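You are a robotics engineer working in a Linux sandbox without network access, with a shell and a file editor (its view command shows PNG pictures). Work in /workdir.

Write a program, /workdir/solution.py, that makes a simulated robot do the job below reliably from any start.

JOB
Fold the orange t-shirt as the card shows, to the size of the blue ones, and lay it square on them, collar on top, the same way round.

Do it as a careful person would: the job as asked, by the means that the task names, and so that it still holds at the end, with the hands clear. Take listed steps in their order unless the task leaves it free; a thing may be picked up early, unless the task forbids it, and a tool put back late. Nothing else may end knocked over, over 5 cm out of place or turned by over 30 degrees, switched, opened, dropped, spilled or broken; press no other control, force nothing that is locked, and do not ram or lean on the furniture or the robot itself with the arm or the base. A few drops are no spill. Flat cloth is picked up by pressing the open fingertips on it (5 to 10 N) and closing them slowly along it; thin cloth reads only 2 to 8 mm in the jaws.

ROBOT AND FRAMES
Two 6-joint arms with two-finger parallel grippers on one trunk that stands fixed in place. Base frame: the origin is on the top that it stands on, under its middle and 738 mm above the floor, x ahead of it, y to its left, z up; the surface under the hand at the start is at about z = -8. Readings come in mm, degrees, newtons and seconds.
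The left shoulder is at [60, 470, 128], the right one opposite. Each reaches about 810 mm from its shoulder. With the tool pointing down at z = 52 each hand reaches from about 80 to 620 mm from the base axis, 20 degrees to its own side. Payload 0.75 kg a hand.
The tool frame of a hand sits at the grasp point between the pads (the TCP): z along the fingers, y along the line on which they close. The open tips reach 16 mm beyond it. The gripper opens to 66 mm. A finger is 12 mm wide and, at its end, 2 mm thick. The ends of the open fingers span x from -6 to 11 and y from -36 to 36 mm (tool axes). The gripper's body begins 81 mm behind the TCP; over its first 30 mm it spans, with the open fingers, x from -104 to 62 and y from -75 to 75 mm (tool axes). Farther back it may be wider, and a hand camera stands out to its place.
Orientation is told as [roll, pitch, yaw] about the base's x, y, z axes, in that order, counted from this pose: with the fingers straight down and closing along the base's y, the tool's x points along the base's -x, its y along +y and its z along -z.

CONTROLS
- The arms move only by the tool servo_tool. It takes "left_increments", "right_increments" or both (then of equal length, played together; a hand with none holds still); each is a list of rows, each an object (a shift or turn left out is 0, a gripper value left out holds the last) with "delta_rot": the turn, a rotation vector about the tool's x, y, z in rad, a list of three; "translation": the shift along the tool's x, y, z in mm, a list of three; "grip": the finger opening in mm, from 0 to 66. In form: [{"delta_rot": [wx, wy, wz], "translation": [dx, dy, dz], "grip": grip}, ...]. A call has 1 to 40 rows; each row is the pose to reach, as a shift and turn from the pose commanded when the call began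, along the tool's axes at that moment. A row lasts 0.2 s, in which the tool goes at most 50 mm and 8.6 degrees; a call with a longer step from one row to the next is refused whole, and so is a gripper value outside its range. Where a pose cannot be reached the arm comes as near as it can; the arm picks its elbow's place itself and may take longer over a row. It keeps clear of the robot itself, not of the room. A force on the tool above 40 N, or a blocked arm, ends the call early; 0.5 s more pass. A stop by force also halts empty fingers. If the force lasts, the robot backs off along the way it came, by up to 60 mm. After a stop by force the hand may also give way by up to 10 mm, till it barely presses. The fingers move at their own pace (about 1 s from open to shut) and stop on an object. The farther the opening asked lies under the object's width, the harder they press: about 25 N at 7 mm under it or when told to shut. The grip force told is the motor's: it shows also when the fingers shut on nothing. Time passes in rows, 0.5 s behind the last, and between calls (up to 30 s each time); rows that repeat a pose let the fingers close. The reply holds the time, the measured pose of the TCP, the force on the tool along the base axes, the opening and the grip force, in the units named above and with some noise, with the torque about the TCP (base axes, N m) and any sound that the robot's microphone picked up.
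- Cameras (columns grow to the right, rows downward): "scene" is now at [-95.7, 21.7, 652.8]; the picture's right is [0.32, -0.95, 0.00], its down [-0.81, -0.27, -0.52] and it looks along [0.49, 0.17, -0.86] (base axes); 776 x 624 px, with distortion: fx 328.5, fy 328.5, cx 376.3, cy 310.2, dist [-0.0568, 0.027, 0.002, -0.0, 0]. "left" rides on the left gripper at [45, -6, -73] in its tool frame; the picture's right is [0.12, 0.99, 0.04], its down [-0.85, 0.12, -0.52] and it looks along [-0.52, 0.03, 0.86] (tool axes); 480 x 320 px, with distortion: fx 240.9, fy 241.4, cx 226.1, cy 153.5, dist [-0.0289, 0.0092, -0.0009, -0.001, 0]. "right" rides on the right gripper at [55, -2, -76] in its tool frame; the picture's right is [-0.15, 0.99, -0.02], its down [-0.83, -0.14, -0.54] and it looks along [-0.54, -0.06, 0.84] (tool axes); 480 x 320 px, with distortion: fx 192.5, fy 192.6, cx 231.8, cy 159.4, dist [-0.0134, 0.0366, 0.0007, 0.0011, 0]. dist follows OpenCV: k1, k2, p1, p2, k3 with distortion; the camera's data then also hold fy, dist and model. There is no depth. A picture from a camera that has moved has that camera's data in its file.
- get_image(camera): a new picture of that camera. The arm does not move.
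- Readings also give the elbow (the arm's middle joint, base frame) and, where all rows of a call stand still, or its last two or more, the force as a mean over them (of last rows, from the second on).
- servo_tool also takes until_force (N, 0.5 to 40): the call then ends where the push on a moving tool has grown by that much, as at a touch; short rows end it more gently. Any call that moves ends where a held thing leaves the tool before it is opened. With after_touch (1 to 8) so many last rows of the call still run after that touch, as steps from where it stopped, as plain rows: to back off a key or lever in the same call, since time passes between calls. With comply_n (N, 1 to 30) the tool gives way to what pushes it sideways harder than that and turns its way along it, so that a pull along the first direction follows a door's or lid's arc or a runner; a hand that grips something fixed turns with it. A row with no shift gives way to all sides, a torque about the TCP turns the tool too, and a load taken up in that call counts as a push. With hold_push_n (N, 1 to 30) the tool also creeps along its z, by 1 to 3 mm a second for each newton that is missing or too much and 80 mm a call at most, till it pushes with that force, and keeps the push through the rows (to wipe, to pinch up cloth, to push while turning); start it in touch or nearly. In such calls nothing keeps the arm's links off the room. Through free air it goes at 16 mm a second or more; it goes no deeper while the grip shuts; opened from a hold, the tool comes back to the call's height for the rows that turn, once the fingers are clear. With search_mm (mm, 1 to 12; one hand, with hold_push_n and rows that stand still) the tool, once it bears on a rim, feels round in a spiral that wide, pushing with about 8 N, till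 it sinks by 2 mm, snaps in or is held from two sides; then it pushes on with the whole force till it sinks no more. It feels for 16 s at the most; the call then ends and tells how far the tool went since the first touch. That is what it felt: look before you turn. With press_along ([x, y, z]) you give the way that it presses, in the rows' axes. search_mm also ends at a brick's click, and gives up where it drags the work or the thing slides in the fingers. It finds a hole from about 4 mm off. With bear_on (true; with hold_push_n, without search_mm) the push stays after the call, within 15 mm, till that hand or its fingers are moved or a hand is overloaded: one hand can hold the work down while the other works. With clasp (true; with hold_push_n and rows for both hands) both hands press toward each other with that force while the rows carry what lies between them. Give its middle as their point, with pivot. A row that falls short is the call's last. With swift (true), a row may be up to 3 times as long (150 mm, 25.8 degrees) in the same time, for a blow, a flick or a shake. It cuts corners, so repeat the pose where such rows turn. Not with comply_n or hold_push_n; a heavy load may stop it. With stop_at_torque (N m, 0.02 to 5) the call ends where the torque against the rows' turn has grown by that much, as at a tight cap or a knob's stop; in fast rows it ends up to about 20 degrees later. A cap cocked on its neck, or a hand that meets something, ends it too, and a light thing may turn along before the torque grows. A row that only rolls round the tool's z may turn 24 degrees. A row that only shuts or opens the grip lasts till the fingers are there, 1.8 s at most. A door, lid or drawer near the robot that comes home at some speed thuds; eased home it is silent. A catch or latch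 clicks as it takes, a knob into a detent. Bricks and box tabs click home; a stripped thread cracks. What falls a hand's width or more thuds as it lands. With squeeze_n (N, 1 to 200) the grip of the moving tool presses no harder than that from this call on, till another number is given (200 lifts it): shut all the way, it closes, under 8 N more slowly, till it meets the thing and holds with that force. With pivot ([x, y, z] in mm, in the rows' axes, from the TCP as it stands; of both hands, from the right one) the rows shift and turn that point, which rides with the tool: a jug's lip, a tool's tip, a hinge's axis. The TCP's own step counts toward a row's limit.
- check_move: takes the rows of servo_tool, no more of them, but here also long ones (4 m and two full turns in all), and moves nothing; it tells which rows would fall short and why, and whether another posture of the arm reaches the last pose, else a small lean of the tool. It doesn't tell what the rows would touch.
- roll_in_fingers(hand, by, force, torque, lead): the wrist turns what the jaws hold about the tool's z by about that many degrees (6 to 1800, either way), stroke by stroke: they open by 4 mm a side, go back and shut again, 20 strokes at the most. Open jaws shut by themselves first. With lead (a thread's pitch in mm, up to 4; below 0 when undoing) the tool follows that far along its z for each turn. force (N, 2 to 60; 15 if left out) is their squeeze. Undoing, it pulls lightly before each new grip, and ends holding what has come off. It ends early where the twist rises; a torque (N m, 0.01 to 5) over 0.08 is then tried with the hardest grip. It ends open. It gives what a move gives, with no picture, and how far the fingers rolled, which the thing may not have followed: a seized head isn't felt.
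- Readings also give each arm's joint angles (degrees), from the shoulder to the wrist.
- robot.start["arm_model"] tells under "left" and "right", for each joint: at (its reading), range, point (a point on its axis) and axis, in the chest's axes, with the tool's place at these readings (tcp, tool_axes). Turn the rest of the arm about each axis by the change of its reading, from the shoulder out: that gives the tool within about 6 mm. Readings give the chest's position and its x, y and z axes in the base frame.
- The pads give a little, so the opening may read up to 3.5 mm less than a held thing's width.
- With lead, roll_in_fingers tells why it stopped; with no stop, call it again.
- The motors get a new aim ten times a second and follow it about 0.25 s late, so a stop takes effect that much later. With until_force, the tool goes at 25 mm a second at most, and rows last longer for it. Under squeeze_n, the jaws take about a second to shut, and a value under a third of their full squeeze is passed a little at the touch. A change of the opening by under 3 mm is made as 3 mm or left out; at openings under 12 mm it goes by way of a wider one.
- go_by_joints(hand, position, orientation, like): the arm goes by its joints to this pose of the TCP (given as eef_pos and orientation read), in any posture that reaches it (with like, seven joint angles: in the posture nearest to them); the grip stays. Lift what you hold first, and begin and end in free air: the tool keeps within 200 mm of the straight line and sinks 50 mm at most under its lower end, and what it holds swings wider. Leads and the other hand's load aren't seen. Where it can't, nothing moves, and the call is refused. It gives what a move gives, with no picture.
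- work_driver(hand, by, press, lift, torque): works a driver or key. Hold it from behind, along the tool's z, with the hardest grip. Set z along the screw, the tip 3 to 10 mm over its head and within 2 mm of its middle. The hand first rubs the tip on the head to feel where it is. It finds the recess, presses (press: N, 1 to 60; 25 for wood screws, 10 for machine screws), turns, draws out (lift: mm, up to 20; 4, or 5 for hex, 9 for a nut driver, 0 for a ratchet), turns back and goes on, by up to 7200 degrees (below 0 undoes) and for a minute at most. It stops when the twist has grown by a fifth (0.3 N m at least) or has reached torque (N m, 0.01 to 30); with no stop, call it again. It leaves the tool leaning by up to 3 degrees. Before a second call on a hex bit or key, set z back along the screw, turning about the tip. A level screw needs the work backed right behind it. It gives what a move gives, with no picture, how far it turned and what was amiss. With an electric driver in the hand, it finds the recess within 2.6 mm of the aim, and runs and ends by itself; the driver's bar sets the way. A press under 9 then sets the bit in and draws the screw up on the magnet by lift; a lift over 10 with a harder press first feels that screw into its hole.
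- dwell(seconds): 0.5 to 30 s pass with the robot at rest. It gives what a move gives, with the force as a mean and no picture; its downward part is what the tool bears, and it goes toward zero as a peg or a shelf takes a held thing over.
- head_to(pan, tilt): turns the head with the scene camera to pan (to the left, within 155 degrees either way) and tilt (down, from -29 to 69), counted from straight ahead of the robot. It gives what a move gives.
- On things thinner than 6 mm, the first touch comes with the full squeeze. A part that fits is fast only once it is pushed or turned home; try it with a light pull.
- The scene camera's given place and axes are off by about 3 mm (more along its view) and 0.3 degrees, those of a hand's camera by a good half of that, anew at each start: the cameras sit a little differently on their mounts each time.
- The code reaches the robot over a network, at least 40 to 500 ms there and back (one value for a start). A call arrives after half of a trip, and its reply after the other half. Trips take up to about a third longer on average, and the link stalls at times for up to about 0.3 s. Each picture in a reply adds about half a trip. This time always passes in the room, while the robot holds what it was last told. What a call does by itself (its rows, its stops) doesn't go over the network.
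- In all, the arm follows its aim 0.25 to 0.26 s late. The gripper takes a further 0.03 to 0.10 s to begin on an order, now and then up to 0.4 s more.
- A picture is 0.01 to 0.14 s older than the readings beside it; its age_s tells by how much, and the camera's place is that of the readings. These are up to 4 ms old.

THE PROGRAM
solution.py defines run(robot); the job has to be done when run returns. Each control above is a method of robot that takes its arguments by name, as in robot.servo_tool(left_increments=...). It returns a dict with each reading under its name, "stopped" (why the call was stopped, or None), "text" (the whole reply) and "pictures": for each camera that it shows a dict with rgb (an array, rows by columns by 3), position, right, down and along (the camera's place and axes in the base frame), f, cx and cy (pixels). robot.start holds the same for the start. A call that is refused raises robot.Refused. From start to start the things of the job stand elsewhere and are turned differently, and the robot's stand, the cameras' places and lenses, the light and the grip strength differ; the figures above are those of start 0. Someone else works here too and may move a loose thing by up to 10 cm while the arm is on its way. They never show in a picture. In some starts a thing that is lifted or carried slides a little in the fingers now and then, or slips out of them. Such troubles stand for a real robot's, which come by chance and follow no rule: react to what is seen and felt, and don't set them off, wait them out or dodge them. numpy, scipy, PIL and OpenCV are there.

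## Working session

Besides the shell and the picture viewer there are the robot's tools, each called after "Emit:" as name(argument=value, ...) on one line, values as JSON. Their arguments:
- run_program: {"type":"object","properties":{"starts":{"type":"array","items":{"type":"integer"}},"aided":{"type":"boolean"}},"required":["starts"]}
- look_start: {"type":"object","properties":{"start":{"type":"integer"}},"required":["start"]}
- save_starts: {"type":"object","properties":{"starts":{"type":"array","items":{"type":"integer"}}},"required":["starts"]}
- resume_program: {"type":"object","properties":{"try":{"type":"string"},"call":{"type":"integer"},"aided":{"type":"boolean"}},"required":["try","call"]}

Start 0 reads:
time_s: 0.0
left_eef_pos: [278.6, 312.6, 349.9]
left_orientation: [0.5, 0.6, 0.0]
left_ft_force: [-0.3, 0.3, 0.0]
left_wrist_torque: [-0.04, 0.03, 0.0]
left_opening: 65.9
left_grip_force: 0.0
left_joint angles: [35.8, -12.1, 0.0, 79.5, 0.0, 113.5, 35.7]
left_elbow: [56.0, 473.1, 434.0]
right_eef_pos: [395.3, -470.1, 203.1]
right_orientation: [-0.2, 0.8, 0.0]
right_ft_force: [0.6, 0.5, 0.6]
right_wrist_torque: [0.06, -0.09, -0.02]
right_opening: 65.9
right_grip_force: 0.0
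right_joint angles: [0.1, -3.8, 0.0, 99.2, -0.2, 85.4, 0.1]
right_elbow: [100.0, -470.1, 430.9]
chest position: [-0.1, -0.2, 128.1]
chest axes: [[1.0, 0.0, 0.0], [0.0, 1.0, 0.0], [0.0, 0.0, 1.0]]
head pan, tilt: [18.7, 58.9]
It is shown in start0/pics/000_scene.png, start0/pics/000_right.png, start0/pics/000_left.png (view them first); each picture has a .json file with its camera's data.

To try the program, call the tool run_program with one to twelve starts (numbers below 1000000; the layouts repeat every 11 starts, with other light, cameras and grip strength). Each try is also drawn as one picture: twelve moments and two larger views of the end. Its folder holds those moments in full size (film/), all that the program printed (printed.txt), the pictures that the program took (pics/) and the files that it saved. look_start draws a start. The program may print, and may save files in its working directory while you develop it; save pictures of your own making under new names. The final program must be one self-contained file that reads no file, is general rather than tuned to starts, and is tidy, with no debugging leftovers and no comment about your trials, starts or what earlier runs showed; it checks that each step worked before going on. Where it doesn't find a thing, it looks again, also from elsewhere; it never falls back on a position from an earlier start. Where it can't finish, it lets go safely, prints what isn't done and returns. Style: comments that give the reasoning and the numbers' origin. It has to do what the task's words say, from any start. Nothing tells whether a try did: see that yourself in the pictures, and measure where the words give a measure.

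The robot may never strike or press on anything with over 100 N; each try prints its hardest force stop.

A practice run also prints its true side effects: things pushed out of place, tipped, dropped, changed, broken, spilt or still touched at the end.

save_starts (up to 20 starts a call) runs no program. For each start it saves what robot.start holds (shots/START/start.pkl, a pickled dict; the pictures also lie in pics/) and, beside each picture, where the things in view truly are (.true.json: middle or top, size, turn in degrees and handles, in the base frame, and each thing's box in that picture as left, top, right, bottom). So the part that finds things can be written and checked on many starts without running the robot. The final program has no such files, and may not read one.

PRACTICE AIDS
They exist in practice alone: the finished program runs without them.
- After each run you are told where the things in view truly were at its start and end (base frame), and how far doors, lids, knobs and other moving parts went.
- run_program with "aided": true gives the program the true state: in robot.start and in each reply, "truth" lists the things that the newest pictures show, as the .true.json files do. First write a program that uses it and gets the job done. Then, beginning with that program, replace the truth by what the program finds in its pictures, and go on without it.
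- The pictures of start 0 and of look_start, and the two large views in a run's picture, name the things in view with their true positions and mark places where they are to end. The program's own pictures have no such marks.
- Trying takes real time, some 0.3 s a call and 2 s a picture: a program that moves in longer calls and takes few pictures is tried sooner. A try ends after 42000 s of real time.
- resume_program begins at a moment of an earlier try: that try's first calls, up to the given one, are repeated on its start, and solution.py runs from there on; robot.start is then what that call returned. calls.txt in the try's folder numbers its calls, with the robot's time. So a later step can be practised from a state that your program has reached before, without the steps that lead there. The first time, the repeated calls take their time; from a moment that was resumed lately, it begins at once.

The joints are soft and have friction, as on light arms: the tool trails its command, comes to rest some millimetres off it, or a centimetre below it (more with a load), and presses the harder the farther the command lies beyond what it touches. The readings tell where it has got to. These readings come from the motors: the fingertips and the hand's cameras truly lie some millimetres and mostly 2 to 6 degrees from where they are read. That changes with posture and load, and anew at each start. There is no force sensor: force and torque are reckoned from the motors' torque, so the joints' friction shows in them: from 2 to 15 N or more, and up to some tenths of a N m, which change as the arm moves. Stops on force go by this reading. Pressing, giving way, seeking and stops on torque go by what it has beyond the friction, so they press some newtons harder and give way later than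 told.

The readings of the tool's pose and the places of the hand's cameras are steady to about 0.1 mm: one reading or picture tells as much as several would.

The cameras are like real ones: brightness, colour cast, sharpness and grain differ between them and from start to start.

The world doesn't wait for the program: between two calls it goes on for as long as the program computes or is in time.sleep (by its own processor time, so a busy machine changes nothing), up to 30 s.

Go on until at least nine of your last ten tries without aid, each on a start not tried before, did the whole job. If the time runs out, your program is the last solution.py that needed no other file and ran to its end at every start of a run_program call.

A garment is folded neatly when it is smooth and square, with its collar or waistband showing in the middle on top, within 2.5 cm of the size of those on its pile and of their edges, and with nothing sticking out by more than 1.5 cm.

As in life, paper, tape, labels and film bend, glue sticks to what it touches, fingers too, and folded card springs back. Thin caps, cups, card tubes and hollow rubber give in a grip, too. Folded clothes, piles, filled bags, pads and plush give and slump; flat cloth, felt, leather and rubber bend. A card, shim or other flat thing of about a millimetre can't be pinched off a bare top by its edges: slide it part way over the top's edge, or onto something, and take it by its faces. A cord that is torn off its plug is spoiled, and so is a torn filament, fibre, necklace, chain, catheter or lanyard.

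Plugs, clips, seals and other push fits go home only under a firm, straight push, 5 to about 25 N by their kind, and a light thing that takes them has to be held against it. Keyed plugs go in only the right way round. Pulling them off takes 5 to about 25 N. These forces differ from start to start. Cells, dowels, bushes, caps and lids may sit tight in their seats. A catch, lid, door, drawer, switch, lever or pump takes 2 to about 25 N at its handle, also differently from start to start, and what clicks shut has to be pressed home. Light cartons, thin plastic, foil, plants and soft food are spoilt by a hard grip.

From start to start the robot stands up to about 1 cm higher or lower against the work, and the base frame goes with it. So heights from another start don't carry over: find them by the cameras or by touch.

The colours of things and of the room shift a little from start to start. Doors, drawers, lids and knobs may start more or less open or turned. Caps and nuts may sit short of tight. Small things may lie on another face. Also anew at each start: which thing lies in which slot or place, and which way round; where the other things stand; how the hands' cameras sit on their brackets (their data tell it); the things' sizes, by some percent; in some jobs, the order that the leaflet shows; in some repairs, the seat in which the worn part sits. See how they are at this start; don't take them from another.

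```bash
cd /workdir; ls -laR . | head -50; cat start0/pics/*.json; nproc; free -g; python3 -c "import cv2, scipy, numpy; print(cv2.__version__, scipy.__version__, numpy.__version__)"
```

```text
.:
total 16
drwxr-xr-x  4 agent agent 4096 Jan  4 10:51 .
drwxr-xr-x 22 root  root  4096 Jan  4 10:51 ..
drwxr-xr-x  2 agent agent 4096 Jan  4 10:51 pics
drwxr-xr-x  3 agent agent 4096 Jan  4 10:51 start0

./pics:
total 8
drwxr-xr-x 2 agent agent 4096 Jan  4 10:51 .
drwxr-xr-x 4 agent agent 4096 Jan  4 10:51 ..

./start0:
total 12
drwxr-xr-x 3 agent agent 4096 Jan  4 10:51 .
drwxr-xr-x 4 agent agent 4096 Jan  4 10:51 ..
drwxr-xr-x 2 agent agent 4096 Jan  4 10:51 pics

./start0/pics:
total 1132
drwxr-xr-x 2 agent agent   4096 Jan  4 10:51 .
drwxr-xr-x 3 agent agent   4096 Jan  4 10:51 ..
-rw-r--r-- 1 agent agent    273 Jan  1  1970 000_left.json
-rw-r--r-- 1 agent agent 209595 Jan  1  1970 000_left.png
-rw-r--r-- 1 agent agent    274 Jan  1  1970 000_right.json
-rw-r--r-- 1 agent agent 230933 Jan  1  1970 000_right.png
-rw-r--r-- 1 agent agent    266 Jan  1  1970 000_scene.json
-rw-r--r-- 1 agent agent 689781 Jan  1  1970 000_scene.png
{"position": [233.9, 306.0, 424.3], "right": [-0.1195, 0.9924, -0.029], "down": [0.8537, 0.1177, 0.5074], "along": [0.507, 0.0359, -0.8612], "f": 240.9, "cx": 226.1, "cy": 153.5, "fy": 241.4, "dist": [-0.0289, 0.0092, -0.0009, -0.001, 0], "model": "radial", "age_s": 0.023}{"position": [342.6, -471.4, 280.2], "right": [0.1473, 0.9889, 0.0168], "down": [0.8361, -0.1336, 0.532], "along": [0.5284, -0.0643, -0.8466], "f": 192.5, "cx": 231.8, "cy": 159.4, "fy": 192.6, "dist": [-0.0134, 0.0366, 0.0007, 0.0011, 0], "model": "radial", "age_s": 0.021}{"position": [-95.7, 21.7, 652.8], "right": [0.32, -0.9474, 0.0], "down": [-0.8113, -0.2741, -0.5164], "along":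 [0.4893, 0.1653, -0.8563], "f": 328.5, "cx": 376.3, "cy": 310.2, "fy": 328.5, "dist": [-0.0568, 0.027, 0.002, -0.0, 0], "model": "radial", "age_s": 0.034}2
               total        used        free      shared  buff/cache   available
Mem:               3           0           3           0           0           3
Swap:              0           0           0
4.12.0 1.16.1 2.3.5
```

View /workdir/start0/pics/000_scene.png

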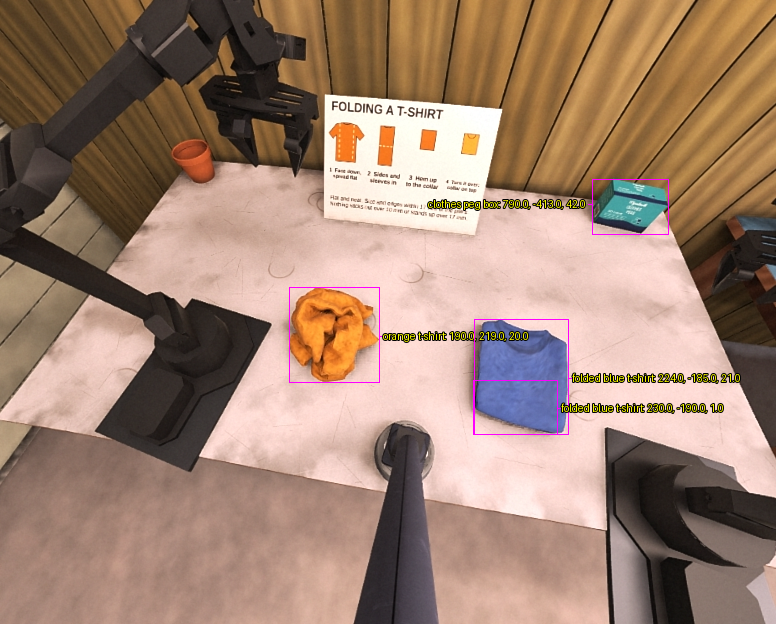

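View /workdir/start0/pics/000_right.png

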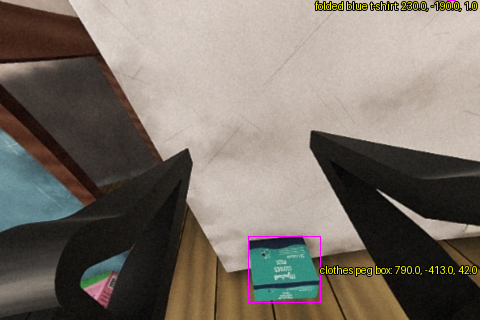

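View /workdir/start0/pics/000_left.png

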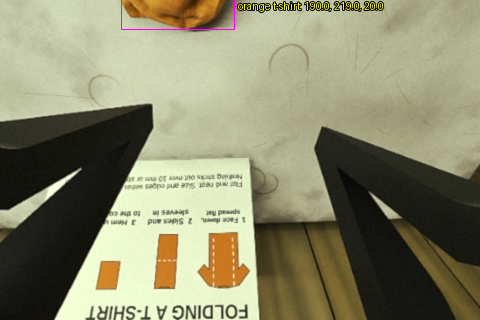

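Emit:
save_starts(starts=[0,1,2,3,4,5,6,7,8,9,10,11,12,13,14,15,16,17,18,19])

```text
shots/0: start.pkl, pics/000_scene.true.json, pics/000_right.true.json, pics/000_left.true.json
shots/1: start.pkl, pics/000_scene.true.json, pics/000_right.true.json, pics/000_left.true.json
shots/2: start.pkl, pics/000_scene.true.json, pics/000_right.true.json, pics/000_left.true.json
shots/3: start.pkl, pics/000_scene.true.json, pics/000_right.true.json, pics/000_left.true.json
shots/4: start.pkl, pics/000_scene.true.json, pics/000_right.true.json, pics/000_left.true.json
shots/5: start.pkl, pics/000_scene.true.json, pics/000_right.true.json, pics/000_left.true.json
shots/6: start.pkl, pics/000_scene.true.json, pics/000_right.true.json, pics/000_left.true.json
shots/7: start.pkl, pics/000_scene.true.json, pics/000_right.true.json, pics/000_left.true.json
shots/8: start.pkl, pics/000_scene.true.json, pics/000_right.true.json, pics/000_left.true.json
shots/9: start.pkl, pics/000_scene.true.json, pics/000_right.true.json, pics/000_left.true.json
shots/10: start.pkl, pics/000_scene.true.json, pics/000_right.true.json, pics/000_left.true.json
shots/11: start.pkl, pics/000_scene.true.json, pics/000_right.true.json, pics/000_left.true.json
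shots/12: start.pkl, pics/000_scene.true.json, pics/000_right.true.json, pics/000_left.true.json
shots/13: start.pkl, pics/000_scene.true.json, pics/000_right.true.json, pics/000_left.true.json
shots/14: start.pkl, pics/000_scene.true.json, pics/000_right.true.json, pics/000_left.true.json
shots/15: start.pkl, pics/000_scene.true.json, pics/000_right.true.json, pics/000_left.true.json
shots/16: start.pkl, pics/000_scene.true.json, pics/000_right.true.json, pics/000_left.true.json
shots/17: start.pkl, pics/000_scene.true.json, pics/000_right.true.json, pics/000_left.true.json
shots/18: start.pkl, pics/000_scene.true.json, pics/000_right.true.json, pics/000_left.true.json
shots/19: start.pkl, pics/000_scene.true.json, pics/000_right.true.json, pics/000_left.true.json
```

Emit:
look_start(start=1)

```text
time_s: 0.0
left_eef_pos: [296.4, 390.8, 346.1]
left_orientation: [0.2, 0.6, 0.0]
left_ft_force: [1.2, 0.2, 1.0]
left_wrist_torque: [0.0, 0.03, 0.01]
left_opening: 65.9
left_grip_force: 0.0
left_joint angles: [18.4, -16.1, 0.0, 84.0, 0.1, 112.8, 18.4]
left_elbow: [35.0, 477.9, 433.0]
right_eef_pos: [395.4, -469.8, 203.3]
right_orientation: [-0.1, 0.7, 0.2]
right_ft_force: [-1.2, 0.2, -0.6]
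right_wrist_torque: [-0.01, -0.04, 0.02]
right_opening: 65.9
right_grip_force: 0.1
right_joint angles: [0.1, -3.8, 0.0, 99.2, -0.1, 85.4, -0.1]
right_elbow: [98.9, -470.0, 430.9]
chest position: [0.0, 0.0, 127.8]
chest axes: [[1.0, 0.0, 0.0], [0.0, 1.0, 0.0], [0.0, 0.0, 1.0]]
head pan, tilt: [13.9, 68.8]
pictures: runs/002_start1/pics/000_scene.png, runs/002_start1/pics/000_right.png, runs/002_start1/pics/000_left.png
```

```bash
cd /workdir; ls shots/0 shots/0/pics; cat shots/0/pics/000_scene.true.json; echo; python3 -c "
import pickle,pprint
s=pickle.load(open('shots/0/start.pkl','rb'))
for k,v in s.items():
    if k=='pictures':
        for c,p in v.items(): print(c,{a:b for a,b in p.items() if a!='rgb'})
    else: print(k,v)
"
python3 - <<'E'
import pickle,cv2,numpy as np
ims=[]
for i in range(12):
    s=pickle.load(open(f'/workdir/shots/{i}/start.pkl','rb'))
    im=s['pictures']['scene']['rgb'][:,:,::-1].copy()
    cv2.putText(im,str(i),(10,30),0,1,(0,255,0),2)
    print(im.shape)
    ims.append(cv2.resize(im,(620,500)))
cv2.imwrite('/workdir/pics/a.png',np.vstack([np.hstack(ims[r*3:r*3+3]) for r in range(2)]))
cv2.imwrite('/workdir/pics/b.png',np.vstack([np.hstack(ims[r*3:r*3+3]) for r in range(2,4)]))
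E
```

```text
shots/0:
pics
start.pkl

shots/0/pics:
000_left.json
000_left.png
000_left.true.json
000_right.json
000_right.png
000_right.true.json
000_scene.json
000_scene.png
000_scene.true.json
{"time_s": 0.0, "things": [{"name": "orange t-shirt", "centre": [190.0, 219.0, 20.0], "corners": [[135.0, 300.0, -2.0], [95.0, 166.0, -7.0], [209.0, 118.0, -6.0], [278.0, 263.0, 27.0]], "top_z": 83.0, "own_corners": [[198.0, 168.0, -7.0], [168.0, 226.0, -7.0], [128.0, 282.0, -7.0], [256.0, 182.0, -7.0]], "lies_open": 0.2, "neck": [175.0, 274.0, 13.0], "box": [289, 287, 379, 382]}, {"name": "folded blue t-shirt", "centre": [224.0, -185.0, 21.0], "corners": [[107.0, -121.0, 22.0], [113.0, -261.0, 22.0], [316.0, -274.0, 28.0], [309.0, -89.0, 29.0]], "top_z": 32.0, "box": [474, 319, 568, 434]}, {"name": "folded blue t-shirt", "centre": [230.0, -190.0, 1.0], "corners": [[117.0, -121.0, 4.0], [117.0, -261.0, 4.0], [318.0, -284.0, 8.0], [319.0, -98.0, 9.0]], "top_z": 12.0, "box": [473, 380, 557, 434]}, {"name": "clothes peg box", "centre": [790.0, -413.0, 42.0], "size": [130.0, 70.0, 100.0], "yaw": -90.0, "tilt": 0, "foot_top_z": [-8.0, 92.0], "box": [592, 179, 668, 234]}]}
stopped None
text time_s: 0.0
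left_eef_pos: [278.6, 312.6, 349.9]
left_orientation: [0.5, 0.6, 0.0]
left_ft_force: [-0.3, 0.3, 0.0]
left_wrist_torque: [-0.04, 0.03, 0.0]
left_opening: 65.9
left_grip_force: 0.0
left_joint angles: [35.8, -12.1, 0.0, 79.5, 0.0, 113.5, 35.7]
left_elbow: [56.0, 473.1, 434.0]
right_eef_pos: [395.3, -470.1, 203.1]
right_orientation: [-0.2, 0.8, 0.0]
right_ft_force: [0.6, 0.5, 0.6]
right_wrist_torque: [0.06, -0.09, -0.02]
right_opening: 65.9
right_grip_force: 0.0
right_joint angles: [0.1, -3.8, 0.0, 99.2, -0.2, 85.4, 0.1]
right_elbow: [100.0, -470.1, 430.9]
chest position: [-0.1, -0.2, 128.1]
chest axes: [[1.0, 0.0, 0.0], [0.0, 1.0, 0.0], [0.0, 0.0, 1.0]]
head pan, tilt: [18.7, 58.9]
time_s 0.0
left_eef_pos [278.6, 312.6, 349.9]
left_orientation [0.5, 0.6, 0.0]
left_ft_force [-0.3, 0.3, 0.0]
left_wrist_torque [-0.04, 0.03, 0.0]
left_opening 65.9
left_grip_force 0.0
left_joint angles [35.8, -12.1, 0.0, 79.5, 0.0, 113.5, 35.7]
left_elbow [56.0, 473.1, 434.0]
right_eef_pos [395.3, -470.1, 203.1]
right_orientation [-0.2, 0.8, 0.0]
right_ft_force [0.6, 0.5, 0.6]
right_wrist_torque [0.06, -0.09, -0.02]
right_opening 65.9
right_grip_force 0.0
right_joint angles [0.1, -3.8, 0.0, 99.2, -0.2, 85.4, 0.1]
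right_elbow [100.0, -470.1, 430.9]
chest position [-0.1, -0.2, 128.1]
chest axes [[1.0, 0.0, 0.0], [0.0, 1.0, 0.0], [0.0, 0.0, 1.0]]
head pan, tilt [18.7, 58.9]
scene {'position': array([-95.7,  21.7, 652.8]), 'right': array([ 0.32  , -0.9474,  0.    ]), 'down': array([-0.8113, -0.2741, -0.5164]), 'along': array([ 0.4893,  0.1653, -0.8563]), 'f': 328.5, 'cx': 376.3, 'cy': 310.2, 'fy': 328.5, 'dist': array([-0.0568,  0.027 ,  0.002 , -0.    ,  0.    ]), 'model': 'radial', 'age_s': 0.034}
right {'position': array([ 342.6, -471.4,  280.2]), 'right': array([0.1473, 0.9889, 0.0168]), 'down': array([ 0.8361, -0.1336,  0.532 ]), 'along': array([ 0.5284, -0.0643, -0.8466]), 'f': 192.5, 'cx': 231.8, 'cy': 159.4, 'fy': 192.6, 'dist': array([-0.0134,  0.0366,  0.0007,  0.0011,  0.    ]), 'model': 'radial', 'age_s': 0.021}
left {'position': array([233.9, 306. , 424.3]), 'right': array([-0.1195,  0.9924, -0.029 ]), 'down': array([0.8537, 0.1177, 0.5074]), 'along': array([ 0.507 ,  0.0359, -0.8612]), 'f': 240.9, 'cx': 226.1, 'cy': 153.5, 'fy': 241.4, 'dist': array([-0.0289,  0.0092, -0.0009, -0.001 ,  0.    ]), 'model': 'radial', 'age_s': 0.023}
arm_model {'left': {'at': [35.79, -12.14, 0.0, 79.47, -0.01, 113.45, 35.72], 'range': [[-175.0, 175.0], [-104.0, 70.0], [0.0, 0.0], [2.0, 178.0], [-175.0, 175.0], [-105.0, 126.0], [-175.0, 175.0]], 'point': [[60.0, 470.0, -48.0], [60.0, 470.0, 0.0], [60.0, 470.0, 0.0], [56.0, 472.9, 305.8], [205.7, 364.9, 382.9], [280.6, 311.0, 421.5], [279.4, 311.8, 316.7]], 'axis': [[0.0, 0.0, -1.0], [0.5848, 0.8112, 0.0], [0.0, 0.0, 0.0], [0.5848, 0.8112, 0.0], [-0.7485, 0.5396, -0.3854], [0.5848, 0.8112, 0.0001], [0.011, -0.0081, 0.9999]], 'slides': [False, False, False, False, False, False, False], 'tcp': [278.5, 312.6, 221.8], 'tool_axes': [[-0.9999, 0.0002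, 0.0102], [0.0003, 1.0, 0.0081], [-0.0102, 0.0081, -0.9999]]}, 'right': {'at': [0.09, -3.8, 0.0, 99.22, -0.19, 85.39, 0.1], 'range': [[-175.0, 175.0], [-104.0, 70.0], [0.0, 0.0], [2.0, 178.0], [-175.0, 175.0], [-105.0, 126.0], [-175.0, 175.0]], 'point': [[60.0, -470.0, -48.0], [60.0, -470.0, 0.0], [60.0, -470.0, 0.0], [99.5, -469.9, 303.3], [298.6, -469.6, 284.4], [398.2, -469.5, 275.0], [396.7, -469.8, 170.2]], 'axis': [[0.0, 0.0, 1.0], [-0.0016, 1.0, 0.0], [0.0, 0.0, 0.0], [-0.0016, 1.0, 0.0], [0.9955, 0.0016, -0.0945], [-0.0019, 1.0, -0.0034], [-0.0142, -0.0034, -0.9999]], 'slides': [False, False, False, False, False, False, False], 'tcp': [395.4, -470.1, 75.2], 'tool_axes': [[-0.9999, 0.0006, 0.0134], [0.0006, 1.0, -0.0034], [-0.0134, -0.0034, -0.9999]]}}
(624, 776, 3)
(624, 776, 3)
(624, 776, 3)
(624, 776, 3)
(624, 776, 3)
(624, 776, 3)
(624, 776, 3)
(624, 776, 3)
(624, 776, 3)
(624, 776, 3)
(624, 776, 3)
(624, 776, 3)
```

View /workdir/pics/a.png

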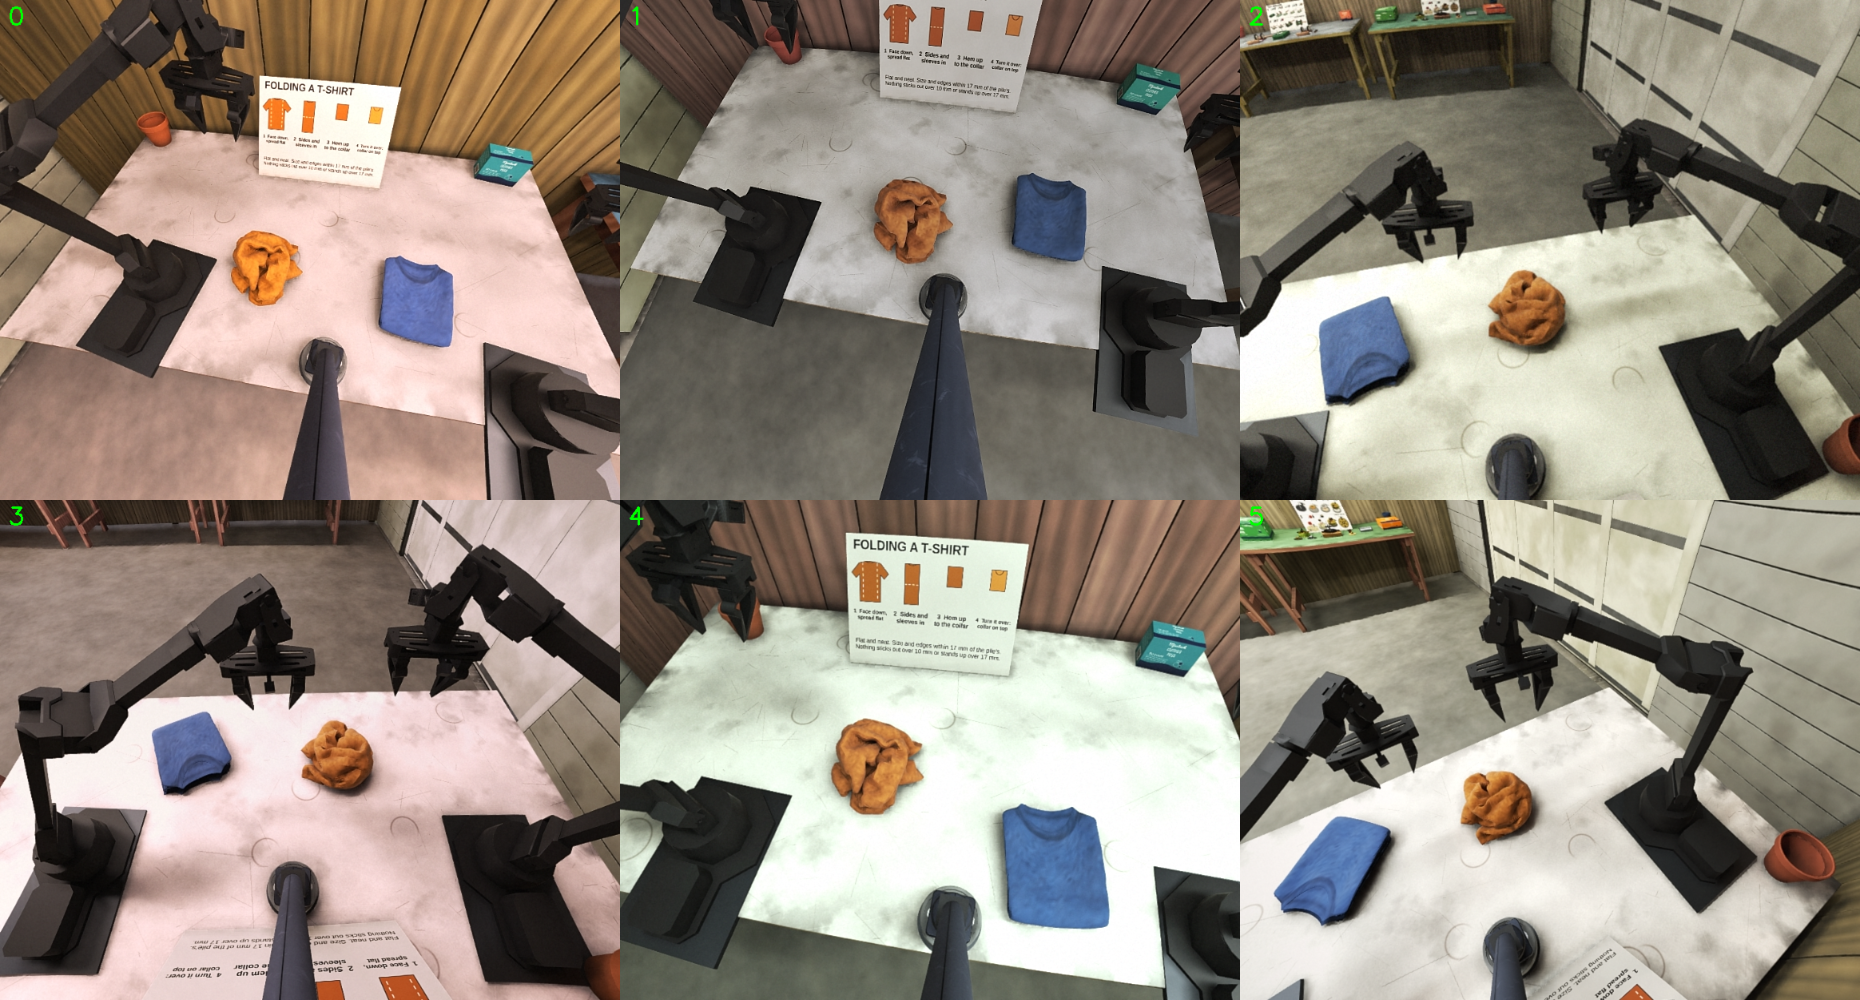

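View /workdir/pics/b.png

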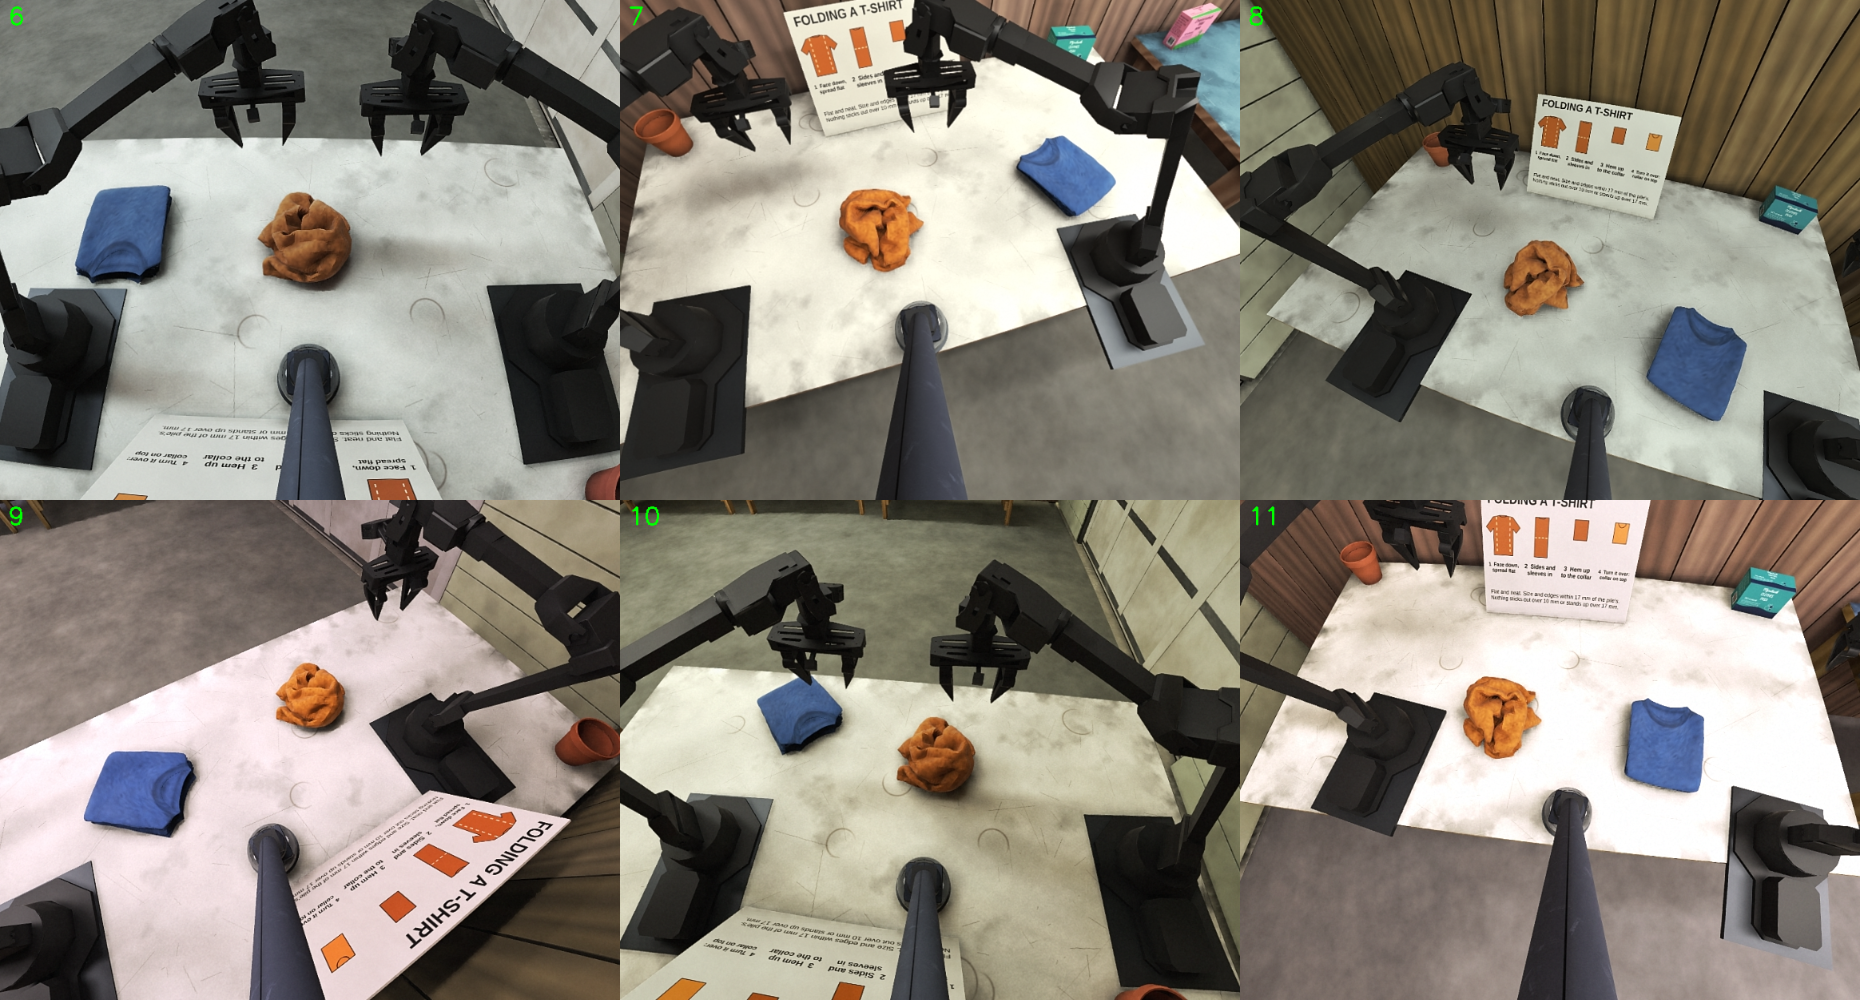

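```bash
cd /workdir; python3 - <<'E'
import pickle,cv2,numpy as np,json
s=pickle.load(open(f'/workdir/shots/4/start.pkl','rb'))
im=s['pictures']['scene']['rgb'][:,:,::-1]
cv2.imwrite('pics/a.png',cv2.resize(im[30:230,270:520],None,fx=4,fy=4,interpolation=cv2.INTER_CUBIC))
for i in range(20):
    t=json.load(open(f'shots/{i}/pics/000_scene.true.json'))
    s=pickle.load(open(f'/workdir/shots/{i}/start.pkl','rb'))
    p=s['pictures']['scene']
    print(i,s['left_eef_pos'],s['right_eef_pos'],s['head pan, tilt'],p['position'],p['f'])
    for th in t['things']:
        if 'orange' in th['name']: print('   O',th['centre'],th['own_corners'],th['neck'],th['top_z'],th['lies_open'])
        elif 'blue' in th['name']: 
            if i<11: print('   B',th['centre'],th['corners'],th['top_z'])
        else: print('   ',th['name'],th['centre'],th.get('foot_top_z'))
E
```

```text
0 [278.6, 312.6, 349.9] [395.3, -470.1, 203.1] [18.7, 58.9] [-95.7  21.7 652.8] 328.5
   O [190.0, 219.0, 20.0] [[198.0, 168.0, -7.0], [168.0, 226.0, -7.0], [128.0, 282.0, -7.0], [256.0, 182.0, -7.0]] [175.0, 274.0, 13.0] 83.0 0.2
   B [224.0, -185.0, 21.0] [[107.0, -121.0, 22.0], [113.0, -261.0, 22.0], [316.0, -274.0, 28.0], [309.0, -89.0, 29.0]] 32.0
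   B [230.0, -190.0, 1.0] [[117.0, -121.0, 4.0], [117.0, -261.0, 4.0], [318.0, -284.0, 8.0], [319.0, -98.0, 9.0]] 12.0
    clothes peg box [790.0, -413.0, 42.0] [-8.0, 92.0]
1 [296.4, 390.8, 346.1] [395.4, -469.8, 203.3] [13.9, 68.8] [-105.7   13.4  642.1] 356.0
   O [172.0, 118.0, 26.0] [[178.0, 66.0, -1.0], [150.0, 126.0, -2.0], [113.0, 183.0, -2.0], [237.0, 78.0, -2.0]] [159.0, 173.0, 19.0] 88.0 0.2
   B [262.0, -213.0, 27.0] [[147.0, -147.0, 27.0], [149.0, -286.0, 28.0], [352.0, -305.0, 34.0], [349.0, -119.0, 34.0]] 38.0
   B [269.0, -219.0, 7.0] [[157.0, -147.0, 10.0], [153.0, -287.0, 9.0], [354.0, -314.0, 14.0], [359.0, -129.0, 15.0]] 17.0
    clothes peg box [763.0, -483.0, 47.0] [-3.0, 97.0]
2 [343.0, 79.3, 224.7] [353.0, -281.5, 226.5] [-11.5, 47.3] [-82.2 -15.8 667.8] 390.5
   O [322.0, -84.0, 22.0] [[342.0, -37.0, -5.0], [336.0, -102.0, -6.0], [341.0, -170.0, -6.0], [286.0, -18.0, -6.0]] [306.0, -139.0, 15.0] 84.0 0.2
   B [297.0, 303.0, 23.0] [[239.0, 188.0, 30.0], [426.0, 271.0, 23.0], [385.0, 405.0, 24.0], [185.0, 366.0, 30.0]] 34.0
   B [289.0, 306.0, 3.0] [[227.0, 195.0, 11.0], [416.0, 269.0, 6.0], [381.0, 404.0, 5.0], [181.0, 374.0, 10.0]] 13.0
3 [284.4, 48.0, 266.9] [283.9, -211.8, 311.2] [1.0, 54.6] [-87.4   1.3 658.2] 360.6
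   O [327.0, -115.0, 22.0] [[343.0, -65.0, -5.0], [344.0, -131.0, -6.0], [356.0, -198.0, -6.0], [284.0, -52.0, -6.0]] [318.0, -171.0, 15.0] 84.0 0.2
   B [337.0, 285.0, 23.0] [[302.0, 162.0, 30.0], [470.0, 278.0, 23.0], [405.0, 401.0, 24.0], [216.0, 327.0, 30.0]] 34.0
   B [329.0, 287.0, 3.0] [[289.0, 166.0, 11.0], [461.0, 273.0, 6.0], [402.0, 400.0, 5.0], [210.0, 334.0, 10.0]] 13.0
4 [257.5, 389.9, 341.3] [395.2, -469.7, 203.0] [11.7, 57.2] [-91.7  14.1 654.9] 440.2
   O [270.0, 207.0, 26.0] [[267.0, 156.0, -1.0], [251.0, 219.0, -2.0], [224.0, 282.0, -2.0], [327.0, 157.0, -2.0]] [267.0, 264.0, 19.0] 89.0 0.2
    clothes peg box [752.0, -453.0, 47.0] [-3.0, 97.0]
   B [133.0, -166.0, 27.0] [[210.0, -63.0, 34.0], [11.0, -112.0, 28.0], [28.0, -251.0, 28.0], [232.0, -248.0, 34.0]] 38.0
   B [140.0, -170.0, 7.0] [[220.0, -72.0, 15.0], [21.0, -112.0, 10.0], [32.0, -250.0, 10.0], [235.0, -257.0, 14.0]] 17.0
5 [348.8, 52.8, 221.9] [290.5, -201.0, 306.9] [-32.4, 49.4] [-94.5 -41.6 664.9] 360.6
   O [314.0, -116.0, 19.0] [[317.0, -65.0, -8.0], [334.0, -128.0, -9.0], [362.0, -190.0, -8.0], [257.0, -67.0, -8.0]] [318.0, -173.0, 12.0] 82.0 0.21
   B [357.0, 276.0, 20.0] [[391.0, 148.0, 21.0], [488.0, 247.0, 21.0], [359.0, 405.0, 27.0], [229.0, 272.0, 27.0]] 31.0
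   B [356.0, 284.0, 0.0] [[384.0, 155.0, 3.0], [486.0, 250.0, 3.0], [364.0, 412.0, 7.0], [229.0, 286.0, 8.0]] 10.0
6 [343.8, 76.3, 226.7] [318.1, -151.7, 227.6] [-0.5, 61.7] [-9.530e+01 -6.000e-01  6.496e+02] 445.2
   O [270.0, 3.0, 24.0] [[277.0, 54.0, -3.0], [289.0, -11.0, -4.0], [312.0, -75.0, -3.0], [217.0, 57.0, -3.0]] [270.0, -54.0, 17.0] 87.0 0.2
   B [293.0, 385.0, 25.0] [[208.0, 289.0, 32.0], [410.0, 321.0, 26.0], [405.0, 461.0, 26.0], [201.0, 475.0, 32.0]] 36.0
   B [287.0, 390.0, 5.0] [[198.0, 299.0, 13.0], [400.0, 321.0, 8.0], [401.0, 461.0, 8.0], [200.0, 484.0, 12.0]] 15.0
7 [355.4, 219.2, 226.9] [341.1, -89.0, 226.0] [-11.4, 64.1] [-99.4 -12.2 647. ] 381.0
   O [252.0, 54.0, 23.0] [[249.0, 2.0, -5.0], [232.0, 66.0, -5.0], [205.0, 128.0, -5.0], [309.0, 4.0, -5.0]] [248.0, 111.0, 16.0] 85.0 0.2
    folding card [693.0, -21.0, 127.0] [-6.0, 259.0]
   B [310.0, -434.0, 24.0] [[347.0, -311.0, 31.0], [178.0, -426.0, 24.0], [242.0, -550.0, 24.0], [432.0, -476.0, 31.0]] 34.0
   B [318.0, -436.0, 4.0] [[360.0, -315.0, 11.0], [187.0, -422.0, 7.0], [245.0, -548.0, 6.0], [437.0, -484.0, 11.0]] 14.0
8 [304.2, 331.3, 275.1] [395.3, -469.8, 203.0] [19.9, 54.0] [-91.3  24.9 658.9] 365.7
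   O [264.0, 207.0, 28.0] [[238.0, 163.0, 0.0], [252.0, 227.0, 0.0], [256.0, 295.0, 0.0], [292.0, 137.0, 0.0]] [286.0, 260.0, 21.0] 90.0 0.2
    clothes peg box [742.0, -438.0, 49.0] [-1.0, 99.0]
   B [187.0, -200.0, 29.0] [[92.0, -106.0, 29.0], [59.0, -242.0, 29.0], [250.0, -312.0, 36.0], [295.0, -132.0, 36.0]] 39.0
   B [191.0, -207.0, 9.0] [[102.0, -109.0, 12.0], [62.0, -243.0, 11.0], [249.0, -321.0, 15.0], [302.0, -144.0, 16.0]] 19.0
    folding card [674.0, 180.0, 132.0] [-1.0, 264.0]
9 [395.8, 468.9, 253.5] [278.1, -433.3, 259.6] [-28.6, 61.8] [-103.3  -31.   649.5] 357.1
   O [308.0, -261.0, 26.0] [[343.0, -224.0, -2.0], [316.0, -283.0, -2.0], [296.0, -349.0, -2.0], [296.0, -186.0, -2.0]] [274.0, -307.0, 19.0] 88.0 0.2
   B [266.0, 215.0, 27.0] [[296.0, 91.0, 34.0], [385.0, 275.0, 27.0], [268.0, 350.0, 27.0], [140.0, 191.0, 34.0]] 37.0
   B [258.0, 213.0, 7.0] [[283.0, 88.0, 14.0], [379.0, 267.0, 10.0], [266.0, 347.0, 9.0], [131.0, 195.0, 14.0]] 17.0
10 [297.3, 191.3, 266.2] [280.2, -69.0, 261.2] [3.1, 56.2] [-89.3   3.8 656.1] 382.6
   O [298.0, -19.0, 26.0] [[311.0, 31.0, -1.0], [315.0, -34.0, -2.0], [330.0, -101.0, -2.0], [252.0, 41.0, -2.0]] [291.0, -75.0, 19.0] 88.0 0.2
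   B [422.0, 362.0, 27.0] [[416.0, 234.0, 34.0], [552.0, 386.0, 28.0], [460.0, 491.0, 28.0], [294.0, 374.0, 34.0]] 38.0
   B [413.0, 362.0, 7.0] [[402.0, 235.0, 15.0], [545.0, 380.0, 10.0], [458.0, 489.0, 9.0], [286.0, 380.0, 14.0]] 17.0
11 [303.1, 345.5, 309.6] [395.5, -470.3, 203.6] [15.6, 68.8] [-106.2   15.   642.2] 358.3
   O [190.0, 219.0, 20.0] [[198.0, 168.0, -7.0], [168.0, 226.0, -7.0], [128.0, 282.0, -7.0], [256.0, 182.0, -7.0]] [175.0, 274.0, 13.0] 83.0 0.2
    clothes peg box [790.0, -413.0, 42.0] [-8.0, 92.0]
    folding card [648.0, 192.0, 124.0] [-8.0, 257.0]
12 [283.2, 399.6, 359.1] [395.7, -469.9, 203.5] [17.6, 58.0] [-94.3  20.8 653.9] 392.0
   O [172.0, 118.0, 26.0] [[178.0, 66.0, -1.0], [150.0, 126.0, -2.0], [113.0, 183.0, -2.0], [237.0, 78.0, -2.0]] [159.0, 173.0, 19.0] 88.0 0.2
    clothes peg box [763.0, -483.0, 47.0] [-3.0, 97.0]
13 [346.0, 65.1, 224.6] [402.1, -318.7, 225.7] [-5.5, 58.2] [-91.6  -6.6 653.7] 397.6
   O [322.0, -84.0, 22.0] [[342.0, -37.0, -5.0], [336.0, -102.0, -6.0], [341.0, -170.0, -6.0], [286.0, -18.0, -6.0]] [306.0, -139.0, 15.0] 84.0 0.2
14 [345.4, 68.4, 224.3] [360.5, -210.5, 226.0] [-26.0, 48.7] [-89.7 -34.3 665.9] 394.1
   O [328.0, -115.0, 22.0] [[343.0, -65.0, -5.0], [344.0, -131.0, -6.0], [356.0, -198.0, -6.0], [284.0, -52.0, -6.0]] [318.0, -171.0, 15.0] 84.0 0.2
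15 [320.5, 384.1, 334.0] [394.8, -469.8, 202.9] [30.9, 49.5] [-93.5  39.8 664.7] 438.1
   O [270.0, 207.0, 26.0] [[267.0, 156.0, -1.0], [251.0, 219.0, -2.0], [224.0, 282.0, -2.0], [327.0, 157.0, -2.0]] [267.0, 264.0, 19.0] 89.0 0.2
    clothes peg box [752.0, -453.0, 47.0] [-3.0, 97.0]
16 [349.7, 48.3, 221.8] [287.2, -205.6, 302.0] [-6.2, 51.6] [-84.9  -8.1 662. ] 395.9
   O [314.0, -116.0, 19.0] [[317.0, -65.0, -8.0], [334.0, -128.0, -9.0], [362.0, -190.0, -8.0], [257.0, -67.0, -8.0]] [318.0, -173.0, 12.0] 82.0 0.21
17 [345.9, 65.8, 227.1] [304.6, -179.7, 294.9] [-18.2, 58.2] [-94.8 -21.4 653.6] 385.1
   O [270.0, 3.0, 24.0] [[277.0, 54.0, -3.0], [289.0, -11.0, -4.0], [312.0, -75.0, -3.0], [217.0, 57.0, -3.0]] [270.0, -54.0, 17.0] 87.0 0.2
18 [295.9, 193.8, 260.9] [276.7, -81.8, 279.8] [3.1, 63.1] [-97.1   3.4 648. ] 385.6
   O [252.0, 54.0, 23.0] [[249.0, 2.0, -5.0], [232.0, 66.0, -5.0], [205.0, 128.0, -5.0], [309.0, 4.0, -5.0]] [248.0, 111.0, 16.0] 85.0 0.2
19 [340.8, 472.3, 326.0] [395.3, -469.9, 203.2] [28.2, 62.7] [-104.    30.   648.5] 416.6
   O [264.0, 207.0, 28.0] [[238.0, 163.0, 0.0], [252.0, 227.0, 0.0], [256.0, 295.0, 0.0], [292.0, 137.0, 0.0]] [286.0, 260.0, 21.0] 90.0 0.2
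    clothes peg box [742.0, -438.0, 49.0] [-1.0, 99.0]
```

View /workdir/pics/a.png

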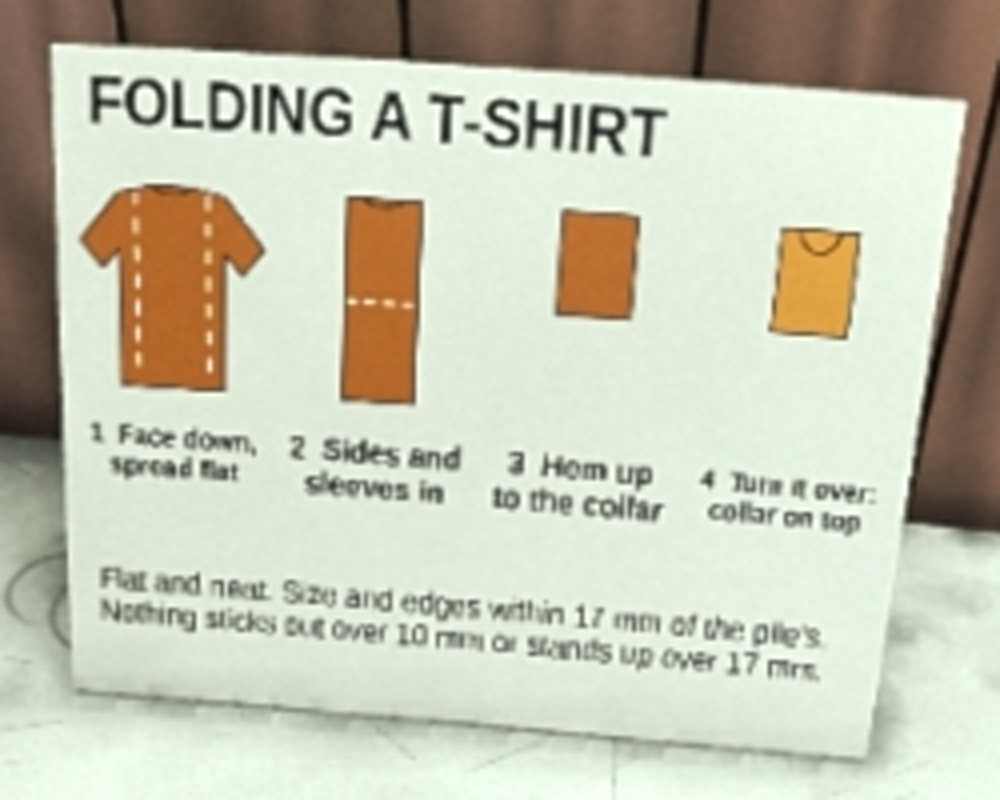

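```bash
mkdir -p /workdir/dev; cd /workdir; cat > dev/cam.py <<'E'
import numpy as np, cv2
def project(p, P):
    P=np.asarray(P,float)
    d=P-np.asarray(p['position'])
    z=d@np.asarray(p['along']); x=d@np.asarray(p['right'])/z; y=d@np.asarray(p['down'])/z
    k1,k2,p1,p2,k3=p['dist']; r2=x*x+y*y
    k=1+k1*r2+k2*r2*r2+k3*r2**3
    xd=x*k+2*p1*x*y+p2*(r2+2*x*x); yd=y*k+p1*(r2+2*y*y)+2*p2*x*y
    return np.stack([p['f']*xd+p['cx'],p['fy']*yd+p['cy']],-1)
def topdown(p,z,x0,x1,y0,y1,res=1.0):
    xs=np.arange(x1,x0,-res); ys=np.arange(y1,y0,-res)
    X,Y=np.meshgrid(xs,ys,indexing='ij')
    uv=project(p,np.stack([X,Y,np.full_like(X,z)],-1)).astype(np.float32)
    return cv2.remap(np.ascontiguousarray(p['rgb']),uv[...,0],uv[...,1],cv2.INTER_CUBIC)
E
python3 - <<'E'
import pickle,cv2,numpy as np,json,sys
sys.path.insert(0,'dev')
from cam import *
a=[];b=[]
for i in [4,6,15,17]:
    t=json.load(open(f'shots/{i}/pics/000_scene.true.json'))
    s=pickle.load(open(f'/workdir/shots/{i}/start.pkl','rb'))
    p=s['pictures']['scene']
    o=[th for th in t['things'] if 'orange' in th['name']][0]
    c=o['centre']
    a.append(topdown(p,30,c[0]-150,c[0]+150,c[1]-150,c[1]+150,0.65))
    o=[th for th in t['things'] if 'blue' in th['name']][0]
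    c=o['centre']
    im=topdown(p,o['top_z']-4,c[0]-150,c[0]+150,c[1]-150,c[1]+150,0.65)
    for q in o['corners']: cv2.circle(im,(int((c[1]+150-q[1])/.65),int((c[0]+150-q[0])/.65)),3,(255,0,0),-1)
    b.append(im)
cv2.imwrite('pics/a.png',np.vstack([np.hstack(a),np.hstack(b)])[:,:,::-1])
E
```

```text
(no output)
```

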